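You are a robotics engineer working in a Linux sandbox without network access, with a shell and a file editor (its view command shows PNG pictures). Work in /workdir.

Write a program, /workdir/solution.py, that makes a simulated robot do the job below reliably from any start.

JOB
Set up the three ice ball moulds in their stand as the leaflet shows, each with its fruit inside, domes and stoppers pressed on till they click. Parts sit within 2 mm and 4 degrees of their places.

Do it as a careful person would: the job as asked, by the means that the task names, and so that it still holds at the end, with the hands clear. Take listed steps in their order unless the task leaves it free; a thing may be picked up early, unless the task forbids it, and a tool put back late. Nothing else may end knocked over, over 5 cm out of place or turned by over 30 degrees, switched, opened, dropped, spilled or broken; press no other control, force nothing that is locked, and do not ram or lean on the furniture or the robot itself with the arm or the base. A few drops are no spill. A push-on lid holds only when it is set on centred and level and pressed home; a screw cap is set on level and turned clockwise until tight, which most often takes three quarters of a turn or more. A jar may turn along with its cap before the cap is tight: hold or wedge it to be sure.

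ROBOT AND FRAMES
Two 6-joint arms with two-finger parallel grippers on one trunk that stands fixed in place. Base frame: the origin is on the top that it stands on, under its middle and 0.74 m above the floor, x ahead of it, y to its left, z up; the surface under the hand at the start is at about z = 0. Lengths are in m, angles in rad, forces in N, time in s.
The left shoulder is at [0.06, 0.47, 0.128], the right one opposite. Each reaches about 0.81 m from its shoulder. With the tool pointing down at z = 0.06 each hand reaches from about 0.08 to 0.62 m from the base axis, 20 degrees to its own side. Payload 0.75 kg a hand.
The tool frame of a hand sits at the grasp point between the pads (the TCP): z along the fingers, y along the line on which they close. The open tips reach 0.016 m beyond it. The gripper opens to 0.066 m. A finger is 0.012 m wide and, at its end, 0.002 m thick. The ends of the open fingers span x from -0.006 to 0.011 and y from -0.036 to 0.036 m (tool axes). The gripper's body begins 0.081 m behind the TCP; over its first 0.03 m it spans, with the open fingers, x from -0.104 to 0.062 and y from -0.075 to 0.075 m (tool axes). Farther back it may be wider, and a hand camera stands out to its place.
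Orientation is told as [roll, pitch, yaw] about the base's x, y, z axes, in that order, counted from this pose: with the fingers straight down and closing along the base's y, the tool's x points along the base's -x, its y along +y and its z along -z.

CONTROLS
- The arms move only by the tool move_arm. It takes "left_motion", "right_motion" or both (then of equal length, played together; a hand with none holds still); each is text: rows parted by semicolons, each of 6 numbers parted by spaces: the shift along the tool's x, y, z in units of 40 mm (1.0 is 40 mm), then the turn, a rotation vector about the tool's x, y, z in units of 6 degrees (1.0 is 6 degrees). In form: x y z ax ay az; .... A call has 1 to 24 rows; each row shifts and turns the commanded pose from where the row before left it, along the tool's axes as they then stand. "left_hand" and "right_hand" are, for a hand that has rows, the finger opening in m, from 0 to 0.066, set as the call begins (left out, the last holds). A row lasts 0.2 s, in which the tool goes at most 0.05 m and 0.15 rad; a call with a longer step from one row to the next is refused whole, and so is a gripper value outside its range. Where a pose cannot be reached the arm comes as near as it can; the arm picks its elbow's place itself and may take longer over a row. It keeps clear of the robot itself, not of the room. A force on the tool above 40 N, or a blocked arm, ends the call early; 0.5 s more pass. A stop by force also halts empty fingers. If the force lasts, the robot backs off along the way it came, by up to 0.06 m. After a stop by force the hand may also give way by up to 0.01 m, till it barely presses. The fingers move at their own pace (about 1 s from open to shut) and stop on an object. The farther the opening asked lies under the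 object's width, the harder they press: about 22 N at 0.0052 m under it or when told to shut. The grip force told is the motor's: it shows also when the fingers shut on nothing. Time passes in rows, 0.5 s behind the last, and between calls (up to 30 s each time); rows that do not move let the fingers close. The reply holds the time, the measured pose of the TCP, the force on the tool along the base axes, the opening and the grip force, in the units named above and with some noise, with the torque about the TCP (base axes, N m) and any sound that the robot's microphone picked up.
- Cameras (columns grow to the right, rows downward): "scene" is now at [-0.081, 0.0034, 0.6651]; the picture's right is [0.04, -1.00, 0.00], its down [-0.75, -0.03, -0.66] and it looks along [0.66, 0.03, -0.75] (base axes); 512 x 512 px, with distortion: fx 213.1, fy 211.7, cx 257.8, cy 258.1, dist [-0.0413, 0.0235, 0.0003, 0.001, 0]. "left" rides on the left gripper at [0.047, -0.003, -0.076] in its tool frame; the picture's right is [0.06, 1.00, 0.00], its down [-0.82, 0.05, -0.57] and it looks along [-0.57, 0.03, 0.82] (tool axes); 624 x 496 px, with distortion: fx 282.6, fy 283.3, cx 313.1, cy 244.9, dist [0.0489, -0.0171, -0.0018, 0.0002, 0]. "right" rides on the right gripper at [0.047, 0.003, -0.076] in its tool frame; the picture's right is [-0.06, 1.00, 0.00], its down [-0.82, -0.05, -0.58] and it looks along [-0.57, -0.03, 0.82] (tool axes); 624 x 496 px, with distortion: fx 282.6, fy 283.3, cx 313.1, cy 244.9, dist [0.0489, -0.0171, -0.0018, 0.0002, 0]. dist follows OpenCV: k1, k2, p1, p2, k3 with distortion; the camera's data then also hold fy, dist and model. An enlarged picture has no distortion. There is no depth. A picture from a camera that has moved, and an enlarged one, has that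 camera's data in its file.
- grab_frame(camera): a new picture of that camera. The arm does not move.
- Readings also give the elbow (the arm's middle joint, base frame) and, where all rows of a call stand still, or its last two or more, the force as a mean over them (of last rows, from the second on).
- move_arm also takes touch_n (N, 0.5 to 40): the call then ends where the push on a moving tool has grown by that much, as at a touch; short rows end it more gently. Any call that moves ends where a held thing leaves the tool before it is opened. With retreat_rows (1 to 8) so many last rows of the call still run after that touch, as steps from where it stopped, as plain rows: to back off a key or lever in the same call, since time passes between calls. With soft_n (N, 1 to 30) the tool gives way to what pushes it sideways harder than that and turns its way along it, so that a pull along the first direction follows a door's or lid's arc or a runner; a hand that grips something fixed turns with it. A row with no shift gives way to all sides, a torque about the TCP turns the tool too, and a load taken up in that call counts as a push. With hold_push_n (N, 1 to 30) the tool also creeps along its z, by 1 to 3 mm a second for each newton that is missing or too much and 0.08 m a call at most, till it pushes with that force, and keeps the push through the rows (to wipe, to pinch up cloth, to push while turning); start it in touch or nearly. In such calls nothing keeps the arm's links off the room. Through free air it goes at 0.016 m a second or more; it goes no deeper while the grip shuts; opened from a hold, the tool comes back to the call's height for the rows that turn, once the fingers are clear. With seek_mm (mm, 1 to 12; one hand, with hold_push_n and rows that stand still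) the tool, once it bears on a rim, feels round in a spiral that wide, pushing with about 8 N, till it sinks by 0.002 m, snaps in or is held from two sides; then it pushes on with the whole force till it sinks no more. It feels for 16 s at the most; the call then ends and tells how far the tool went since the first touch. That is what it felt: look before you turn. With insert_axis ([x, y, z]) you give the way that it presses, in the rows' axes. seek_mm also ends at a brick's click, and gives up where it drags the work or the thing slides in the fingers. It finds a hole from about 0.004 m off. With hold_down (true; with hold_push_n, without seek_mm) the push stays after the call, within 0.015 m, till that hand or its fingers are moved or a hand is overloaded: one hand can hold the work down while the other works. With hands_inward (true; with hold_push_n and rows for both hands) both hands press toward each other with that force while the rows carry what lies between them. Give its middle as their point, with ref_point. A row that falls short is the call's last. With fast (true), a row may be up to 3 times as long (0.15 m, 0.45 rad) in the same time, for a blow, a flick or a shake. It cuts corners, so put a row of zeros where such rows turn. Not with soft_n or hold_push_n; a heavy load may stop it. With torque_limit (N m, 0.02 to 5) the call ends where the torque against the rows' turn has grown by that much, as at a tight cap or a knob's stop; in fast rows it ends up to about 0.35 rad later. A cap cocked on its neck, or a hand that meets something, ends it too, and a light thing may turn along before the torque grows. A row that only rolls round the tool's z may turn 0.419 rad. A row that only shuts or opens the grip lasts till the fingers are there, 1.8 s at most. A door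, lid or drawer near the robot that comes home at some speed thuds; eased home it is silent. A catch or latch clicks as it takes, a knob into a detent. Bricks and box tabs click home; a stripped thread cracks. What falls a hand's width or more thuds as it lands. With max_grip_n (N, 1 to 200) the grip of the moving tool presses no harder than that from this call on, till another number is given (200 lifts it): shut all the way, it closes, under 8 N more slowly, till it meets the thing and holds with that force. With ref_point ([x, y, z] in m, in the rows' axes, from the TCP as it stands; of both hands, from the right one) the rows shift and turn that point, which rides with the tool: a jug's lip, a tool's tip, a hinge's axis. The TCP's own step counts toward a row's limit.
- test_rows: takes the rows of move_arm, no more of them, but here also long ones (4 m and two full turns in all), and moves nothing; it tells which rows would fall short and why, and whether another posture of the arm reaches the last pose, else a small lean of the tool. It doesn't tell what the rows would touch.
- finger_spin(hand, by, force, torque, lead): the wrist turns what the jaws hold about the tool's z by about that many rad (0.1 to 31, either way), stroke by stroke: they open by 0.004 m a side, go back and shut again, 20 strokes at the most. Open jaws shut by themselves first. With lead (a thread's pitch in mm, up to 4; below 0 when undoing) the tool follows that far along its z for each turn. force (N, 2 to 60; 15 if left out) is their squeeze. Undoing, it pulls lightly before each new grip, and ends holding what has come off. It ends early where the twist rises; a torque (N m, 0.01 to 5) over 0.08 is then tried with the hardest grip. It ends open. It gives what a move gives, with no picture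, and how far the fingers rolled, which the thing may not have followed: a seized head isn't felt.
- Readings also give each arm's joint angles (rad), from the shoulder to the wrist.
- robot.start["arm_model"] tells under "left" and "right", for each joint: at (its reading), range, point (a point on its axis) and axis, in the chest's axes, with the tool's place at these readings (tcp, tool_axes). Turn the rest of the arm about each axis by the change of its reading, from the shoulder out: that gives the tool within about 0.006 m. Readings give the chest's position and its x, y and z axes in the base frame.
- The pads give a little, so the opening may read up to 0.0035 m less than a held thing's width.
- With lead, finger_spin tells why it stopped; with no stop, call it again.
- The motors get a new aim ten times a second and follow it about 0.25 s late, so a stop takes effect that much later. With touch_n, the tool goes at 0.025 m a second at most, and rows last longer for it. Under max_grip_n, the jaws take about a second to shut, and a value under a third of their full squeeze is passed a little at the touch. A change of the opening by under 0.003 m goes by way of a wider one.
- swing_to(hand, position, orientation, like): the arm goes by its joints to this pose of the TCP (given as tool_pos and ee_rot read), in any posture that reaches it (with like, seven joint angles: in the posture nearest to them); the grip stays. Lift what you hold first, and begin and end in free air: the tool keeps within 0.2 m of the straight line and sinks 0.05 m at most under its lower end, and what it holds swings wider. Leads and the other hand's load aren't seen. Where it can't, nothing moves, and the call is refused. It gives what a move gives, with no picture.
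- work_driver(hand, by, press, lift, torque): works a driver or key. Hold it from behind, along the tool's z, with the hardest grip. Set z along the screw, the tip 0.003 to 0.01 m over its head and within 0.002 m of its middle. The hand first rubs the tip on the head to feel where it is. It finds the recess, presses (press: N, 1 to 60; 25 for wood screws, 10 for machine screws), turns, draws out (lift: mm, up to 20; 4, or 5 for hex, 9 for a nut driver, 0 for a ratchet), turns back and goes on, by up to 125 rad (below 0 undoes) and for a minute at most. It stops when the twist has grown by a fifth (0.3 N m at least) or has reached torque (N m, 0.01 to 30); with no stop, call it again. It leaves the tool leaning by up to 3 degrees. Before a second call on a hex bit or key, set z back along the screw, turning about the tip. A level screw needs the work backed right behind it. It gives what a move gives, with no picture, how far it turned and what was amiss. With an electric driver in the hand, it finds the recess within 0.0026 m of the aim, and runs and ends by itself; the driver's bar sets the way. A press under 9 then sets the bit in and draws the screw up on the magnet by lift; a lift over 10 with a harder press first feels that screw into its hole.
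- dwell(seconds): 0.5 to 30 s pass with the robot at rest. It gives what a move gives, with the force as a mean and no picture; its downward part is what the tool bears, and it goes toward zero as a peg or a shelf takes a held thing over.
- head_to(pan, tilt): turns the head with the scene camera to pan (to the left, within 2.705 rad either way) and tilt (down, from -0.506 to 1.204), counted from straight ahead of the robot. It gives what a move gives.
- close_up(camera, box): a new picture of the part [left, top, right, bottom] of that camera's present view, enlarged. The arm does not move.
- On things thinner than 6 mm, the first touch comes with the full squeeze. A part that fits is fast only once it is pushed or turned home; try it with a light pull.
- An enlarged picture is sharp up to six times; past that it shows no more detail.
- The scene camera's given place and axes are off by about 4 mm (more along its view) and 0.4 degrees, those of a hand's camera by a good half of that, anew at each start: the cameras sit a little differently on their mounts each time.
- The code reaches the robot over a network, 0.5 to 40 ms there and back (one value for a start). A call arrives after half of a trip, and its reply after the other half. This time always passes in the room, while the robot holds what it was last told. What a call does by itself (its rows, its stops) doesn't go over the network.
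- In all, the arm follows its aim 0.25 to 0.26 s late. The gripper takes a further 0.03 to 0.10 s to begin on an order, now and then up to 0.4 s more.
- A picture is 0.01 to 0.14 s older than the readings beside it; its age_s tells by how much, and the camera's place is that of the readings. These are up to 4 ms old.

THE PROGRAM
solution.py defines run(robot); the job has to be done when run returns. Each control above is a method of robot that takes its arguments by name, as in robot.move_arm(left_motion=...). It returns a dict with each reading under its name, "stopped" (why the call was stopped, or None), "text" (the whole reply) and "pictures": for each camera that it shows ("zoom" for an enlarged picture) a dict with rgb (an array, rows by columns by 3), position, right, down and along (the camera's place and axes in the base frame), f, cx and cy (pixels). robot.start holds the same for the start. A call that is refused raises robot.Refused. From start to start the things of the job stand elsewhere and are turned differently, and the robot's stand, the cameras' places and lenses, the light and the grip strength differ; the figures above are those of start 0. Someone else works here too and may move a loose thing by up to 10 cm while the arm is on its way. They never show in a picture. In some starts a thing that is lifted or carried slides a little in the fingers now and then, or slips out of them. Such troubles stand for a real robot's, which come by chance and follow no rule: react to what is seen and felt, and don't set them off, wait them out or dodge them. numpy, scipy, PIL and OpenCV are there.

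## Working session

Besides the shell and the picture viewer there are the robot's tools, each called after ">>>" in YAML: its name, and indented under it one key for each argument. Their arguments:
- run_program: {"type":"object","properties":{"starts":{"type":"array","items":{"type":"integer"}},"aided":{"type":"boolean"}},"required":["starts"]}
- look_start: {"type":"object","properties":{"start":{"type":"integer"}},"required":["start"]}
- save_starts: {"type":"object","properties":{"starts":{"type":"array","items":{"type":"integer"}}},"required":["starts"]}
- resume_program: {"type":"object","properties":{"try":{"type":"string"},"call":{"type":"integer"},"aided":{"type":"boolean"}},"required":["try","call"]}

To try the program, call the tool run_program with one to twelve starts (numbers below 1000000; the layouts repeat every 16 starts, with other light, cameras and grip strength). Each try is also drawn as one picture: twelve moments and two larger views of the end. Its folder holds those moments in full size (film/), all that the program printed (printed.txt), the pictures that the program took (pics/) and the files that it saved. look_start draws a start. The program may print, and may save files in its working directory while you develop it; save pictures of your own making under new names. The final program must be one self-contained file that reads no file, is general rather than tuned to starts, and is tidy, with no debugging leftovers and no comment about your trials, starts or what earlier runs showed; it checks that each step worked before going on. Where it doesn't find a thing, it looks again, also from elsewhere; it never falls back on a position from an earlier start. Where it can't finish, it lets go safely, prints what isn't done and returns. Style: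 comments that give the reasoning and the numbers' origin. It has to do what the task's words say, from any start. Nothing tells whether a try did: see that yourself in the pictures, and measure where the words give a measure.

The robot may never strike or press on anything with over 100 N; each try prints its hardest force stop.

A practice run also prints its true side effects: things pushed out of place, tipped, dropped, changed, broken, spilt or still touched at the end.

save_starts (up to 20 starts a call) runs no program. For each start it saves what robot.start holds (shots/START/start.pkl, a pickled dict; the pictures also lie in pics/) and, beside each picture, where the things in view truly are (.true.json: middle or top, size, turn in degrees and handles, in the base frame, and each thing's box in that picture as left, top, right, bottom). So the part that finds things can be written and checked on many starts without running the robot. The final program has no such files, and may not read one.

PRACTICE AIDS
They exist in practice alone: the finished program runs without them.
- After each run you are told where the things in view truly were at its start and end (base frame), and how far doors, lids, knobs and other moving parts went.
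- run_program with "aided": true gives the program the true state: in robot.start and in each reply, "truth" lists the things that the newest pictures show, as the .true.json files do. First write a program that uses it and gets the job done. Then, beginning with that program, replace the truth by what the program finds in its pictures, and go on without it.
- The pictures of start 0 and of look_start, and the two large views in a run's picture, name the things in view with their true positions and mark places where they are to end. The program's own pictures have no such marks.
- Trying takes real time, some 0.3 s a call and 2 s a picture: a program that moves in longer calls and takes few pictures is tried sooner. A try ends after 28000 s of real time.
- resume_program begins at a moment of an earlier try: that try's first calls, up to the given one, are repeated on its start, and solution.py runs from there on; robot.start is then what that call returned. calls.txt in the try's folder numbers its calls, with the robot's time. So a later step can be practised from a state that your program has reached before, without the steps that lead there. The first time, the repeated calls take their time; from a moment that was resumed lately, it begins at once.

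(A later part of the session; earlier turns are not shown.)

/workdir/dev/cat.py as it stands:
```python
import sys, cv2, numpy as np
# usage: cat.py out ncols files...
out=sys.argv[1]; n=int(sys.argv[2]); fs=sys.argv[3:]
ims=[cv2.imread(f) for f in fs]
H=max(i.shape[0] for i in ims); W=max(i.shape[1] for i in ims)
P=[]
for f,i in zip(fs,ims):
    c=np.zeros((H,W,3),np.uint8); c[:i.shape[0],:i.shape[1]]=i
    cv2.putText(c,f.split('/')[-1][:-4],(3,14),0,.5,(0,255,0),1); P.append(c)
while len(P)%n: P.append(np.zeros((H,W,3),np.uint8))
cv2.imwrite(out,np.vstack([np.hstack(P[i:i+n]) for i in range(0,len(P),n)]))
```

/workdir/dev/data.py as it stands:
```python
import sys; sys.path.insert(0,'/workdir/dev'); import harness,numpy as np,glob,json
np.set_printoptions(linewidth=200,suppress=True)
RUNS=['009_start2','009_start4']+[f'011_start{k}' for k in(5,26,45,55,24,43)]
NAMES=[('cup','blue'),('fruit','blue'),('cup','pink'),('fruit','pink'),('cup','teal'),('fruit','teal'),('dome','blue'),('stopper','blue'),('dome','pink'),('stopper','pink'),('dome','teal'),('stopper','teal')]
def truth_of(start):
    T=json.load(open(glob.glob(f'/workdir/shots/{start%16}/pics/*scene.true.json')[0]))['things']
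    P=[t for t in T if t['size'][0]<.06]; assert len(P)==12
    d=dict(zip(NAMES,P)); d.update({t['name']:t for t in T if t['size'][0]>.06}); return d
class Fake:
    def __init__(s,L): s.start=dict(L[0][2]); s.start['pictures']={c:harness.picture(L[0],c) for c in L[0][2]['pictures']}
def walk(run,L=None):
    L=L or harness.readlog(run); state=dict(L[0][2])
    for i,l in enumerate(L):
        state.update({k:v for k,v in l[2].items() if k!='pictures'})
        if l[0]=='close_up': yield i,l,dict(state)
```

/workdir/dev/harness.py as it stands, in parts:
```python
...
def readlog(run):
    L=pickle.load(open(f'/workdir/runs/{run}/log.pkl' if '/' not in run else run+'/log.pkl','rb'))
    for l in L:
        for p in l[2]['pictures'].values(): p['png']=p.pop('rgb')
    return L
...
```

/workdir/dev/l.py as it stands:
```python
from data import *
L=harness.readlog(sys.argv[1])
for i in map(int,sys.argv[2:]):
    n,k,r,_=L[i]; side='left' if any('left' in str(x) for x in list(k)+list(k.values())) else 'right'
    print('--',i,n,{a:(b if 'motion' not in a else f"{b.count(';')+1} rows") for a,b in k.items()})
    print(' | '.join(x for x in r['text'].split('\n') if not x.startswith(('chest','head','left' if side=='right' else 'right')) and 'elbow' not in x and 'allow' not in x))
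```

```bash
cd /workdir/runs/014_start0; sed -n '13,$p' dbg.txt | cut -c1-170
```

```text
36 == blue cup
40  plan left 0.52 tilt 0.06 lean 0.00 [-0.21 0.19 1.96 0.04 0.97 0.04]
42   spot ((1.38, blue cup, [2.00 -2.00 1.00], 0), (1.18, blue dome, [2.0 -3.0 6.0], 171))
43  plan left 0.53 tilt 0.41 lean 0.00 [-0.21 0.20 1.95 0.03 0.98 0.05]
45   near 0.97 [-0.27 0.43 -0.40] miss [0.28 1.04 0.43]
46   down None [0.83 -0.47 0.94] [0.90 -0.60 1.50]
47   width 55.70 57.00
49   held (0.71, 0.71, 0.71, 0.60, 0.47, 0.71) [-0.42 -0.06 -0.31] [-0.05 0.16 0.00]
50  seat 0.50 [-1.01 0.32 1.77 0.04 1.03 0.02]
53   held (0.80, 0.80, 0.80, 0.66, 0.43, 0.80) [-0.08 0.04 0.12] [-0.04 -0.05 0.00]
53   line 0.72 [-0.27 -0.41 -0.41] [0.17 -0.07 0.17] miss [-0.84 -0.88 -0.13] 0.28
55   held (0.78, 0.78, 0.78, 0.64, 0.45, 0.78) [-0.02 -0.01 0.04] [0.14 -0.13 -0.00]
55   line 0.72 [0.41 -0.16 -0.36] [0.09 -0.13 0.21] miss [-0.70 0.41 -0.21] 0.11
56   in None [1.01 -0.38 0.07] [-0.2 1.7 7.2]
58 == pink cup
63  plan left 0.76 tilt 10.91 lean 10.00 [-0.47 -0.46 2.69 0.15 0.72 -0.49]
65   spot ((1.50, pink cup, [2.00 -1.00 0.00], 21), (1.12, pink dome, [-7.0 -1.0 21.0], 24))
66  plan left 0.77 tilt 10.62 lean 10.00 [-0.47 -0.45 2.68 0.14 0.72 -0.49]
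68   near 0.99 [-0.33 0.56 0.33] miss [-0.12 1.47 1.09]
69   down None [1.33 0.26 0.41] [0.50 -0.40 1.30]
70   width 56.20 57.00
72   held (0.90) [-0.81 -0.00 -0.04] [-0.07 -0.02 -0.01]
73  seat 0.67 [-1.09 0.65 1.23 0.03 1.42 -0.05]
77   held (0.81) [-0.07 0.03 0.21] [-0.11 -0.10 -0.02]
77   line 0.63 [-0.94 -0.30 -0.81] [0.33 0.33 0.33] miss [0.13 -0.15 -2.72] 0.66
79   held (0.82) [0.07 0.00 -0.06] [-0.29 0.04 -0.05]
79   line 0.63 [-0.65 -1.10 0.21] [0.36 0.49 0.18] miss [-0.72 -0.97 1.04] 0.15
81   held (0.81) [-0.03 -0.04 0.01] [0.66 0.08 0.11]
81   line 0.64 [-0.63 -0.37 -0.84] [0.37 0.53 0.36] miss [-1.38 -0.53 1.13] 0.44
83   held (0.83) [0.02 0.02 -0.03] [-0.40 -0.00 -0.07]
83   line 0.64 [-0.36 -0.89 -0.03] [0.23 0.60 0.33] miss [-0.06 -0.53 -0.17] 0.83
84   in None [0.01 1.27 1.15] [0.5 -0.8 12.3]
86 == teal cup
91  plan left 0.71 tilt 0.77 lean 0.00 [-1.25 0.24 1.94 0.02 0.95 0.05]
93   spot ((1.38, teal cup, [1.00 0.00 -1.00], 0), (1.09, teal dome, [1.0 0.0 21.0], 1))
94  plan left 0.72 tilt 0.21 lean 0.00 [-1.26 0.24 1.94 0.03 0.95 0.04]
96   near 0.92 [0.33 0.22 0.78] miss [1.60 1.37 0.13]
98   near 0.92 [-0.11 0.34 0.18] miss [0.14 0.91 0.37]
99   down None [0.60 -0.28 -0.52] [0.20 0.10 1.40]
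100   width 56.10 57.00
102   held (0.83) [0.07 0.06 0.81] [0.60 0.12 -0.00]
103  seat 0.71 [-1.17 0.77 1.00 0.04 1.35 0.66]
106   held (0.75, 0.75, 0.61, 0.61, 0.38, 0.75) [-0.01 -0.01 -0.11] [-0.15 0.05 0.00]
106   line 0.72 [-0.17 0.25 -1.27] [0.58 0.34 0.21] miss [-0.50 -0.66 -0.57] 0.90
108   held (0.75, 0.75, 0.75, 0.62, 0.33, 0.76) [0.01 0.00 0.01] [0.26 -0.04 -0.00]
108   line 0.65 [-0.79 0.19 -1.01] [0.69 0.39 0.20] miss [-0.84 -1.07 -0.18] 0.27
110   held (0.76, 0.76, 0.76, 0.61, 0.38, 0.76) [-0.02 0.02 0.03] [-0.10 -0.07 0.00]
110   line 0.67 [-0.42 0.90 -1.36] [1.08 0.36 0.28] miss [-1.58 -0.39 0.13] 0.43
112   held (0.77, 0.77, 0.77, 0.61, 0.32, 0.77) [0.00 -0.01 0.00] [0.00 0.04 0.00]
112   line 0.65 [-0.95 0.42 -0.84] [0.84 0.34 0.28] miss [-0.53 0.25 -1.20] 0.39
113   in None [0.84 0.37 -0.49] [0.6 -0.2 5.1]
115 == cherry
120  plan left 0.78 tilt 0.00 lean 0.00 [-1.14 -0.02 2.36 0.04 0.79 -0.10]
122   spot ((0.99, cherry, [2.0 -0.0 -6.0], 0))
123  plan left 4.97 tilt 0.00 lean 0.00 [-1.13 -0.00 2.36 0.04 0.77 -0.10]
125   near 0.97 [0.32 -0.61 2.36] miss [1.24 0.17 -2.58]
126   down None [0.59 -0.36 0.84] [0.80 0.00 1.30]
127   width 19.80 22.00
129   held (0.64, 0.62, 0.65, 0.65, 0.42, 0.62) [0.64 0.22 0.17] [0.00 0.00 0.00]
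130  seat 0.71 [-1.01 0.35 1.77 0.04 1.01 0.02]
133   held (0.64, 0.64, 0.60, 0.57, 0.42, 0.64) [0.57 -0.03 -0.57] [0.00 0.00 0.00]
133   line 0.61 [-1.20 -0.38 -0.12] [0.95 0.86 0.10] miss [-0.09 -0.11 -0.09] 0.00
135   held (0.64, 0.66, 0.69, 0.69, 0.47, 0.66) [-0.53 0.07 1.45] [0.00 0.00 0.00]
135   line 0.63 [-1.42 -0.40 -0.16] [1.18 0.91 0.10] miss [-0.16 -0.92 -2.21] 0.00
138 == melon ball
143  plan left 0.57 tilt 0.00 lean 0.00 [-0.78 0.14 2.09 0.04 0.90 -0.01]
145   spot ((0.99, melon ball, [1.00 -1.00 -1.00], 0))
146  plan left 0.64 tilt 0.00 lean 0.00 [-0.78 0.15 2.08 0.04 0.90 -0.01]
148   near 0.98 [-0.04 0.19 0.81] miss [0.82 1.64 -2.81]
150   near 0.98 [-0.43 0.62 -0.11] miss [0.22 1.62 2.25]
152   near 0.98 [0.28 -0.30 0.09] miss [-0.57 -0.55 0.05]
153   down None [0.19 -1.66 -0.52] [1.10 -0.40 1.30]
154   width 23.00 24.00
156   held (0.75, 0.75, 0.76, 0.76, 0.75, 0.75) [-0.76 -0.07 2.08] [-0.00 0.00 -0.00]
157  seat 0.21 [-1.10 0.53 1.44 0.04 1.15 -0.06]
160   held (0.76, 0.76, 0.75, 0.23, 0.45, 0.76) [0.36 0.17 -0.80] [0.00 -0.00 0.00]
160   line 0.58 [-0.55 -0.36 -0.63] [0.35 0.36 0.20] miss [0.25 0.13 0.22] 0.00
162   held (0.74, 0.74, 0.74, 0.23, 0.35, 0.74) [-0.58 0.13 1.75] [0.00 -0.00 0.00]
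162   line 0.57 [-0.48 0.23 0.29] [0.68 0.45 0.39] miss [-0.05 -0.86 -2.18] 0.00
165 == grape
170  plan left 1.32 tilt 0.00 lean 0.00 [-0.88 0.53 1.51 0.04 1.08 -0.11]
172   spot ((0.80, grape, [2.00 -2.00 -3.00], 0))
173  plan left 1.90 tilt 0.00 lean 0.00 [-0.88 0.54 1.50 0.04 1.08 -0.10]
175   near 0.76 [0.47 0.75 -1.40] miss [-0.05 1.91 -0.98]
177   near 0.71 [-0.25 -0.23 0.27] miss [-0.12 1.22 0.76]
178   down None [0.87 -0.09 0.36] [1.00 -0.40 0.60]
179   width 18.20 20.00
181   held (0.75, 0.75, 0.75, 0.74, 0.41, 0.75) [-0.45 0.10 -0.60] [-0.00 -0.00 -0.00]
182  seat 2.76 [-1.17 0.78 1.01 0.04 1.33 0.92]
185   held (0.72, 0.73, 0.72, 0.72, 0.69, 0.72) [0.54 0.04 0.58] [0.00 -0.00 0.00]
185   line 0.66 [-2.01 -0.33 -1.24] [0.16 0.33 0.08] miss [0.68 -0.70 -0.73] 0.00
187   held (0.77, 0.77, 0.77, 0.76, 0.55, 0.77) [0.52 -0.09 -1.48] [0.00 -0.00 0.00]
187   line 0.67 [-1.95 -0.34 -1.28] [0.17 0.23 0.05] miss [-0.54 1.47 -0.06] 0.00
189   held (0.77, 0.77, 0.77, 0.77, 0.60, 0.77) [-0.08 -0.02 0.12] [0.00 -0.00 0.00]
189   line 0.68 [-1.87 -0.20 -1.04] [0.04 0.18 0.07] miss [-1.88 -1.41 0.68] 0.00
191   held (0.77, 0.77, 0.77, 0.77, 0.75, 0.77) [0.01 -0.00 0.00] [0.00 -0.00 0.00]
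191   line 0.67 [-2.28 -0.11 -1.47] [0.23 0.33 0.02] miss [0.28 -0.13 0.83] 0.00
194 == blue dome
200   refused right 1.47 [0.73 -0.15 2.40 0.10 1.10 -2.72]
201  plan right 1.47 tilt 12.68 lean 30.00 [0.72 -0.13 2.38 0.10 1.10 0.41]
203   spot ((1.44, blue dome, [3.00 2.00 2.00], 17))
204  plan right 1.50 tilt 13.34 lean 30.00 [0.71 -0.12 2.36 0.10 1.12 0.38]
206   near 0.99 [0.94 -0.45 -0.16] miss [-0.14 -2.04 0.17]
208   near 0.99 [-0.30 -0.30 -0.41] miss [-0.42 0.14 -0.17]
209   down None [0.55 -0.21 1.07] [0.60 0.20 1.70]
210   width 21.70 22.00
212   held (0.37, 0.50, 0.50, 0.39, 0.21, 0.50) [-1.15 0.08 -0.38] [-0.01 -0.43 -0.01]
213  seat 1.37 [1.14 0.72 1.05 0.25 0.90 2.55]
217   held (0.64, 0.64, 0.64, 0.63, 0.63, 0.64) [-0.15 -0.12 0.16] [-0.20 0.09 -0.12]
217   line 0.58 [-1.06 -0.12 0.29] [0.60 0.62 0.09] miss [3.2 -0.2 -3.2] 1.10
219   held (0.62, 0.62, 0.62, 0.62, 0.62, 0.62) [0.01 -0.03 -0.03] [-0.03 -0.03 -0.02]
219   line 0.59 [-1.24 0.14 1.35] [0.74 0.74 0.15] miss [0.13 -0.27 -1.27] 0.35
220   in None [-0.44 0.61 -0.57] [0.50 0.10 2.90]
221    press 5 None [-0.08 0.92 -1.69] [0.60 0.90 2.50] False
222    press 9 None [-0.29 1.92 -1.58] [-1.2 -2.9 8.5] False
223    press 13 None [0.85 2.66 -1.52] [0.2 -3.7 12.9] False
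224    press 17 None [0.67 2.80 -1.24] [-2.4 -7.6 16.2] False
225    press 21 None [0.50 3.09 -1.12] [-2.3 -9.7 17.4] False
226    press 25 None [0.9 4.1 -1.0] [-4.8 -10.3 20.2] False
227    press 29 None [1.0 4.9 -0.5] [-4.7 -12.1 24.2] False
228    press 33 None [1.3 6.3 0.3] [-4.2 -11.5 24.1] False
229    press 37 None [0.8 8.0 0.7] [-4.4 -10.4 26.2] False
230    press 41 None [0.5 10.3 1.5] [-3.2 -11.4 28.3] False
233 == pink dome
238  plan right 0.29 tilt 10.00 lean 10.00 [0.37 -0.23 2.49 0.02 0.72 -0.23]
240   spot ((1.39, pink dome, [5.0 2.0 1.0], 0))
241  plan right 0.30 tilt 9.84 lean 10.00 [0.37 -0.22 2.47 0.03 0.73 -0.24]
243   near 0.92 [0.69 0.19 0.86] miss [1.27 -0.84 0.15]
244   down None [-0.14 -0.10 -0.26] [0.70 0.00 1.50]
245   width 21.70 22.00
247   held (0.58, 0.58, 0.39, 0.39, 0.39, 0.58) [-0.57 0.03 0.04] [0.08 0.15 -0.01]
248  seat 0.19 [1.17 0.68 1.03 -0.04 1.26 0.08]
252   held (0.60, 0.60, 0.60, 0.28, 0.28, 0.60) [0.00 -0.00 0.09] [0.10 0.01 -0.02]
252   line 0.66 [-1.69 0.01 -0.25] [-0.55 -0.01 -0.07] miss [2.5 -0.4 -3.5] 0.22
254   held (0.62, 0.62, 0.62, 0.31, 0.30, 0.62) [-0.01 0.01 0.03] [0.10 -0.08 -0.02]
254   line 0.64 [-1.18 0.11 -0.13] [-0.71 -0.06 -0.21] miss [0.18 -0.82 0.46] 0.01
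255   in None [1.17 -0.45 0.34] [1.2 0.9 4.5]
256    press 5 None [1.45 0.24 0.18] [0.4 -1.7 11.6] False
257    press 9 None [1.95 -0.00 -0.22] [0.2 -2.2 13.8] False
258    press 13 None [2.72 0.92 0.25] [-1.5 -4.0 16.2] False
259    press 17 None [2.29 1.39 0.53] [-2.5 -5.0 18.7] False
260    press 21 None [2.51 1.96 -0.23] [-3.8 -7.2 21.7] False
261    press 25 None [2.54 2.07 0.31] [-4.0 -10.2 26.8] False
262    press 29 None [2.70 2.49 0.09] [-3.2 -10.4 28.9] False
263    press 33 None [2.66 2.45 0.02] [-4.2 -12.8 32.9] False
264    press 37 stopped in row 1 (right hand): the force on the tool passed its limit at 43 N (the readings are from after the stop); the commanded pose is now the measur
267 == teal dome
274  plan left 0.21 tilt 9.99 lean 10.00 [-0.97 0.71 1.11 0.02 1.14 0.07]
276   spot ((1.50, teal dome, [0.00 -1.00 -1.00], 0))
277  plan left 0.21 tilt 9.83 lean 10.00 [-0.97 0.72 1.10 0.01 1.14 0.07]
279   near 0.91 [0.65 0.87 0.70] miss [0.31 1.59 -2.96]
280   down None [-0.74 0.80 0.18] [-1.50 0.90 1.60]
281   width 21.60 22.00
283   held (0.71, 0.71, 0.71, 0.71, 0.39, 0.71) [0.19 0.03 0.32] [-0.01 -0.04 0.00]
284  seat 0.12 [-1.15 0.59 1.18 0.01 1.19 0.15]
285 !! the teal dome slipped out of the fingers
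286 !! the left arm was stopped on its way: stopped in row 2 (left hand): the held thing left the tool; the commanded pose is now the measured one
292 !! the teal dome is not to be seen
295 !! the teal dome is not to be seen
298 !! the teal dome is not to be seen
301 !! the teal dome is not to be seen
304 !! the teal dome is not to be seen
307 !! the teal dome is not to be seen
```

```bash
cd /workdir/dev; python3 - <<'E'
from data import *
import collections
L=harness.readlog('014_start0')
print(collections.Counter(k for l in L for k in l[2] if not k.startswith(('left_','right_'))))
for i,l in enumerate(L):
    for x in l[2]['text'].split('\n'):
        if not x.startswith(('chest','head','left','right','time')) and l[0] not in('close_up','test_rows'): print(i,x[:200])
E
python3 l.py 014_start0 219 220 230 231 232 264 265 266 285 286 | cut -c1-420
```

```text
Counter({'stopped': 308, 'text': 308, 'truth': 308, 'pictures': 308, 'time': 168, 'chest position': 168, 'chest axes': 168, 'head pan, tilt': 168, "left joints allow a turn about the tool's z of": 103, "right joints allow a turn about the tool's z of": 60, '1.03 times; it has an f, cx and cy of its own': 41, 'every row is in reach': 27, '1.59 times; it has an f, cx and cy of its own': 23, 'stops so far': 17, '2.94 times; it has an f, cx and cy of its own': 16, '3.09 times; it has an f, cx and cy of its own': 16, '3.25 times; it has an f, cx and cy of its own': 15, 'heard': 2, 'arm_model': 1, '3.27 times; it has an f, cx and cy of its own': 1, 'right hand would fall short': 1, 'stopped in row 1 (right hand)': 1, 'stopped in row 2 (left hand)': 1})
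221 heard: snap
255 heard: snap
264 stops so far: 1, the hardest at 43 N
264 stopped in row 1 (right hand): the force on the tool passed its limit at 43 N (the readings are from after the stop); the commanded pose is now the measured one
265 stops so far: 1, the hardest at 43 N
266 stops so far: 1, the hardest at 43 N
267 stops so far: 1, the hardest at 43 N
268 stops so far: 1, the hardest at 43 N
269 stops so far: 1, the hardest at 43 N
270 stops so far: 1, the hardest at 43 N
275 stops so far: 1, the hardest at 43 N
278 stops so far: 1, the hardest at 43 N
280 stops so far: 1, the hardest at 43 N
281 stops so far: 1, the hardest at 43 N
282 stops so far: 1, the hardest at 43 N
285 stops so far: 1, the hardest at 43 N
286 stops so far: 1, the hardest at 43 N
286 stopped in row 2 (left hand): the held thing left the tool; the commanded pose is now the measured one
287 stops so far: 1, the hardest at 43 N
288 stops so far: 1, the hardest at 43 N
289 stops so far: 1, the hardest at 43 N
-- 219 close_up {'camera': 'right', 'box': [0, 0, 624, 496]}
1.03 times; it has an f, cx and cy of its own
-- 220 move_arm {'right_motion': '4 rows'}
time: 310.6 | right_tool_pos: [0.2845, 0.1162, 0.0803] | right_ee_rot: [0.026, 0.527, -1.506] | right_ft_force: [0.5, 0.1, 2.9] | right_moment: [-0.11, 0.03, 0.02] | right_gripper_width: 0.0209 | right_gripper_force: 21.3 | right_joint angles: [1.136, 0.717, 0.0, 1.063, 0.283, 0.897, 2.522]
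-- 230 move_arm {'right_motion': '1 rows'}
time: 318.4 | right_tool_pos: [0.2852, 0.1259, 0.0819] | right_ee_rot: [0.035, 0.599, -1.522] | right_ft_force: [-3.2, -11.4, 28.3] | right_moment: [-0.12, 0.33, 0.08] | right_gripper_width: 0.0208 | right_gripper_force: 22.5 | right_joint angles: [1.138, 0.709, 0.0, 1.098, 0.326, 0.801, 2.506]
-- 231 move_arm {'right_motion': '5 rows'}
time: 320.0 | right_tool_pos: [0.2849, 0.1155, 0.0801] | right_ee_rot: [0.028, 0.531, -1.504] | right_ft_force: [-0.9, -1.7, 0.9] | right_moment: [0.18, -0.14, -0.1] | right_gripper_width: 0.0205 | right_gripper_force: 21.7 | right_joint angles: [1.134, 0.714, 0.0, 1.07, 0.288, 0.89, 2.517]
-- 232 move_arm {'right_motion': '1 rows', 'right_hand': 0.036}
time: 320.9 | right_tool_pos: [0.2837, 0.1147, 0.0785] | right_ee_rot: [0.019, 0.524, -1.508] | right_ft_force: [-2.4, -3.9, 0.0] | right_mean force: [-1.21, -2.99, -0.08] | right_moment: [0.1, -0.02, -0.06] | right_gripper_width: 0.036 | right_gripper_force: 0.0 | right_joint angles: [1.134, 0.716, 0.0, 1.07, 0.288, 0.899, 2.519]
-- 264 move_arm {'right_motion': '1 rows'}
time: 358.5 | right_tool_pos: [0.2871, 0.0525, 0.0834] | right_ee_rot: [-0.026, -0.208, 1.089] | right_ft_force: [-1.1, -2.2, 4.9] | right_moment: [-0.03, -0.01, -0.02] | right_gripper_width: 0.0218 | right_gripper_force: 21.5 | right_joint angles: [1.176, 0.668, 0.0, 1.061, -0.047, 1.206, 0.101] | stops so far: 1, the hardest at 43 N | stopped in row 1 (right hand): the force on the tool passed its limit at 43 N (th
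-- 265 move_arm {'right_motion': '1 rows'}
time: 359.2 | right_tool_pos: [0.2851, 0.0485, 0.0863] | right_ee_rot: [-0.031, -0.164, 1.094] | right_ft_force: [-1.5, -3.4, -0.9] | right_moment: [0.13, -0.04, -0.02] | right_gripper_width: 0.0218 | right_gripper_force: 21.8 | right_joint angles: [1.176, 0.686, 0.0, 1.016, -0.047, 1.281, 0.094] | stops so far: 1, the hardest at 43 N
-- 266 move_arm {'right_motion': '1 rows', 'right_hand': 0.036}
time: 360.2 | right_tool_pos: [0.2853, 0.0486, 0.0867] | right_ee_rot: [-0.033, -0.162, 1.099] | right_ft_force: [-2.4, -4.9, -0.5] | right_mean force: [-1.86, -4.72, -0.82] | right_moment: [0.04, -0.01, -0.02] | right_gripper_width: 0.036 | right_gripper_force: 0.1 | right_joint angles: [1.176, 0.688, 0.0, 1.012, -0.047, 1.285, 0.089] | stops so far: 1, the hardest at 43 N
-- 285 move_arm {'left_motion': '10 rows'}
time: 381.6 | left_tool_pos: [0.2809, -0.0318, 0.1189] | left_ee_rot: [0.035, -0.185, -1.309] | left_ft_force: [3.0, -6.4, 0.3] | left_moment: [0.11, 0.03, 0.02] | left_gripper_width: 0.0 | left_gripper_force: 17.2 | left_joint angles: [1.159, 0.574, 0.0, 1.105, -0.007, 1.276, -0.147] | stops so far: 1, the hardest at 43 N
-- 286 move_arm {'left_motion': '17 rows'}
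time: 382.4 | left_tool_pos: [0.2809, -0.0319, 0.1189] | left_ee_rot: [0.035, -0.187, -1.309] | left_ft_force: [1.3, -2.1, 0.0] | left_moment: [0.12, 0.02, 0.01] | left_gripper_width: 0.0 | left_gripper_force: 16.7 | left_joint angles: [1.159, 0.572, 0.0, 1.107, -0.007, 1.274, -0.147] | stops so far: 1, the hardest at 43 N | stopped in row 2 (left hand): the held thing left the tool; the commanded pose is now the mea
```

```bash
cd /workdir; python3 dev/cat.py view/a.png 3 runs/014_start0/dbg/{055,135,191,212,219,254}.jpg; python3 -c "
import cv2; a=cv2.imread('view/a.png'); cv2.imwrite('view/a.png',cv2.resize(a,None,fx=.7,fy=.7,interpolation=3))"
```

```text
(no output)
```

View /workdir/view/a.png

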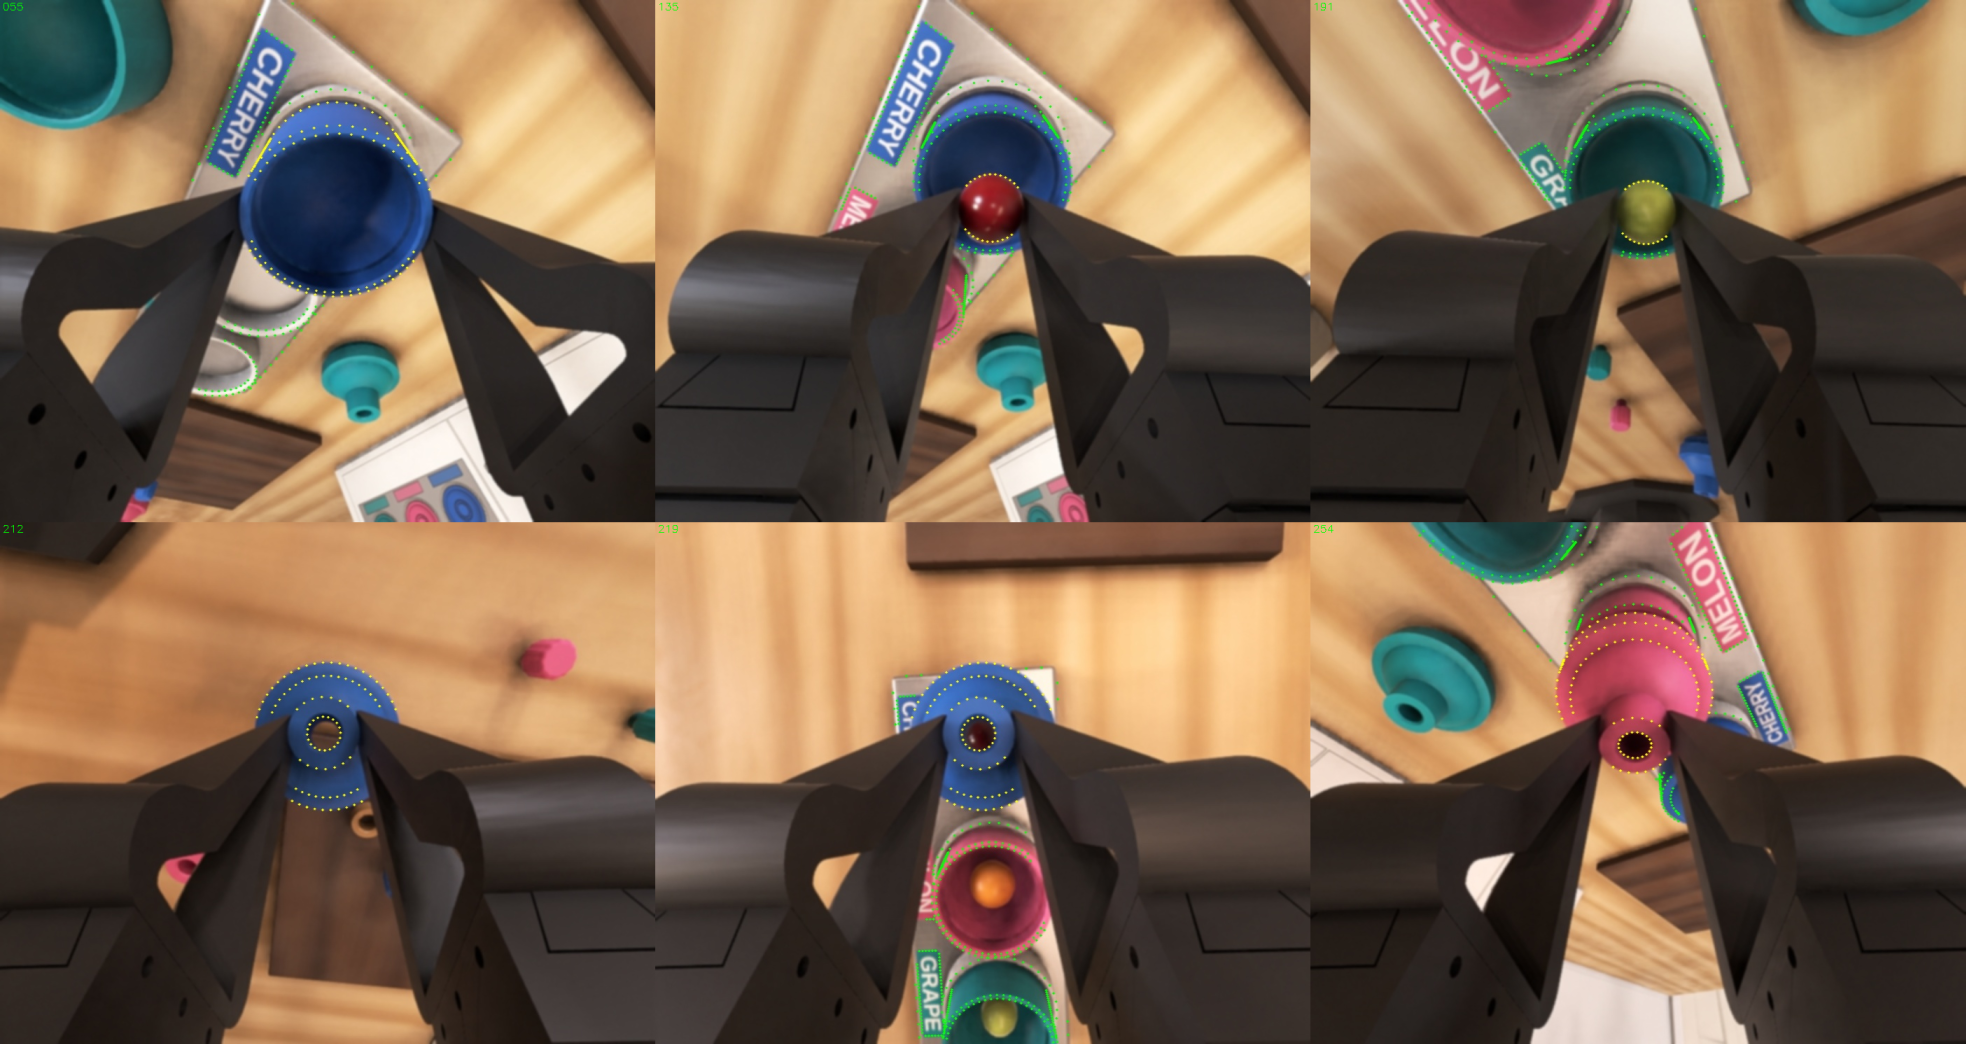

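```bash
cd /workdir; cat > solution.py <<'E'
import numpy as np
def run(robot):
    def where(r):
        T=r['truth']; T=T['things'] if isinstance(T,dict) else T
        print(r.get('time'),[t['centre'] for t in T if 'cherry' in t['name']])
    r=robot.move_arm(left_motion='0 0 -0.5 0 0 0;0 0 -0.5 0 0 0'); print(r['left_tool_pos'],r['left_ee_rot'])
    r=robot.move_arm(left_motion=';'.join(['-0.5 0 0 0 0 0']*8),left_hand=0.03); print(r['left_tool_pos'],r['left_gripper_width'])
    robot.move_arm(left_motion='0 0 -1 0 0 0;0 0 -1 0 0 0')
    for k in range(3):
        robot.dwell(seconds=2); where(robot.grab_frame(camera='scene'))
E
```

```text
(no output)
```

>>> resume_program:
  try: "014_start0"
  call: 130
  aided: true

```text
start 0: the program ran to its end; ended at 207 s after 9 calls; force stops 0; side effects: none; picture: runs/015_start0/film.png
truly, at the start (base frame, m): mould cup middle [0.421, 0.399, 0.029], turned -146.0 degrees; cherry middle [0.178, 0.232, 0.011], turned -111.0 degrees; mould cup middle [0.245, 0.399, 0.026], turned -146.0 degrees; melon ball middle [0.306, 0.237, 0.023], turned 162.0 degrees; mould cup middle [0.182, 0.12, 0.018], turned 166.0 degrees; green grape middle [0.366, 0.114, 0.01], turned -134.0 degrees; mould dome middle [0.21, -0.314, 0.027], turned -20.0 degrees; mould stopper middle [0.304, -0.255, 0.023], turned 77.0 degrees; mould dome middle [0.299, -0.375, 0.021], turned -9.0 degrees; mould stopper middle [0.171, -0.212, 0.012], turned -44.0 degrees; mould dome middle [0.386, 0.007, 0.021], turned 32.0 degrees; mould stopper middle [0.193, -0.14, 0.012], turned 128.0 degrees; fruit board middle [0.353, 0.331, 0.007], turned -93.0 degrees; ice mould stand middle [0.28, 0.05, 0.012], turned -90.0 degrees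; dome board middle [0.325, -0.218, 0.01], turned -90.0 degrees; ice ball moulds leaflet middle [0.584, 0.04, 0.133], turned -93.0 degrees
truly, at the end (base frame, m): mould cup middle [0.285, 0.125, 0.028], turned 169.0 degrees; cherry middle [0.177, 0.231, 0.011], turned -112.0 degrees; mould cup middle [0.285, 0.049, 0.028], turned 155.0 degrees; melon ball middle [0.306, 0.237, 0.023], turned 162.0 degrees; mould cup middle [0.285, -0.026, 0.028], turned 136.0 degrees; green grape middle [0.366, 0.114, 0.01], turned -134.0 degrees; mould dome middle [0.21, -0.314, 0.027], turned -20.0 degrees; mould stopper middle [0.304, -0.255, 0.023], turned 77.0 degrees; mould dome middle [0.299, -0.375, 0.021], turned -9.0 degrees; mould stopper middle [0.171, -0.212, 0.012], turned -44.0 degrees; mould dome middle [0.386, 0.007, 0.021], turned 32.0 degrees; mould stopper middle [0.193, -0.14, 0.012], turned 128.0 degrees; ice mould stand middle [0.28, 0.05, 0.012], turned -90.0 degrees; fruit board middle [0.353, 0.331, 0.007], turned -93.0 degrees; dome board middle [0.325, -0.218, 0.01], turned -90.0 degrees; ice ball moulds leaflet middle [0.584, 0.04, 0.133], turned -93.0 degrees
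[0.1806, 0.2233, 0.0894] [0.023, -0.037, -1.068]
[0.2555, 0.0821, 0.1033] 0.0295
None [[0.177, 0.231, 0.011]]
None [[0.177, 0.231, 0.011]]
None [[0.177, 0.231, 0.011]]
```

```bash
cd /workdir; cat > solution.py <<'E'
import numpy as np
def run(robot):
    def where(r):
        T=r['truth']; T=T['things'] if isinstance(T,dict) else T
        print([t['centre'] for t in T if 'cherry' in t['name']])
    robot.move_arm(left_motion='0 0 0.5 0 0 0;0 0 0.5 0 0 0;0 0 0.2 0 0 0')
    r=robot.move_arm(left_motion='0 0 0 0 0 0',left_hand=0.066); print(r['left_tool_pos'],r['left_ee_rot'])
    r=robot.move_arm(left_motion='0 0 -0.15 0 0 0;'+';'.join(['0 -0.5 0 0 0 0']*2)+';0 0 0 0 0 0'); print(r['left_tool_pos'],r['left_gripper_width'])
    where(robot.grab_frame(camera='scene'))
    robot.move_arm(left_motion='0 0 -1 0 0 0;0 0 -1 0 0 0')
    for k in range(4):
        where(robot.grab_frame(camera='scene')); robot.dwell(seconds=1)
E
```

```text
(no output)
```

>>> resume_program:
  try: "014_start0"
  call: 130
  aided: true

```text
start 0: the program ran to its end; ended at 208 s after 13 calls; force stops 0; side effects: none; picture: runs/016_start0/film.png
truly, at the start (base frame, m): mould cup middle [0.421, 0.399, 0.029], turned -146.0 degrees; cherry middle [0.178, 0.232, 0.011], turned -111.0 degrees; mould cup middle [0.245, 0.399, 0.026], turned -146.0 degrees; melon ball middle [0.306, 0.237, 0.023], turned 162.0 degrees; mould cup middle [0.182, 0.12, 0.018], turned 166.0 degrees; green grape middle [0.366, 0.114, 0.01], turned -134.0 degrees; mould dome middle [0.21, -0.314, 0.027], turned -20.0 degrees; mould stopper middle [0.304, -0.255, 0.023], turned 77.0 degrees; mould dome middle [0.299, -0.375, 0.021], turned -9.0 degrees; mould stopper middle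 [0.171, -0.212, 0.012], turned -44.0 degrees; mould dome middle [0.386, 0.007, 0.021], turned 32.0 degrees; mould stopper middle [0.193, -0.14, 0.012], turned 128.0 degrees; fruit board middle [0.353, 0.331, 0.007], turned -93.0 degrees; ice mould stand middle [0.28, 0.05, 0.012], turned -90.0 degrees; dome board middle [0.325, -0.218, 0.01], turned -90.0 degrees; ice ball moulds leaflet middle [0.584, 0.04, 0.133], turned -93.0 degrees
truly, at the end (base frame, m): mould cup middle [0.285, 0.125, 0.028], turned 169.0 degrees; cherry middle [0.162, 0.211, 0.011], turned -64.0 degrees; mould cup middle [0.285, 0.049, 0.028], turned 155.0 degrees; melon ball middle [0.306, 0.237, 0.023], turned 162.0 degrees; mould cup middle [0.285, -0.026, 0.028], turned 136.0 degrees; green grape middle [0.366, 0.114, 0.01], turned -134.0 degrees; mould dome middle [0.21, -0.314, 0.027], turned -20.0 degrees; mould stopper middle [0.304, -0.255, 0.023], turned 77.0 degrees; mould dome middle [0.299, -0.375, 0.021], turned -9.0 degrees; mould stopper middle [0.171, -0.212, 0.012], turned -44.0 degrees; mould dome middle [0.386, 0.007, 0.021], turned 32.0 degrees; mould stopper middle [0.193, -0.14, 0.012], turned 128.0 degrees; ice mould stand middle [0.28, 0.05, 0.012], turned -90.0 degrees; fruit board middle [0.353, 0.331, 0.007], turned -93.0 degrees; dome board middle [0.325, -0.218, 0.01], turned -90.0 degrees
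[0.1867, 0.2133, 0.0163] [0.023, -0.068, -1.072]
[0.1709, 0.2054, 0.0167] 0.0622
[[0.183, 0.221, 0.011]]
[[0.162, 0.211, 0.011]]
[[0.162, 0.211, 0.011]]
[[0.162, 0.211, 0.011]]
[[0.162, 0.211, 0.011]]
```

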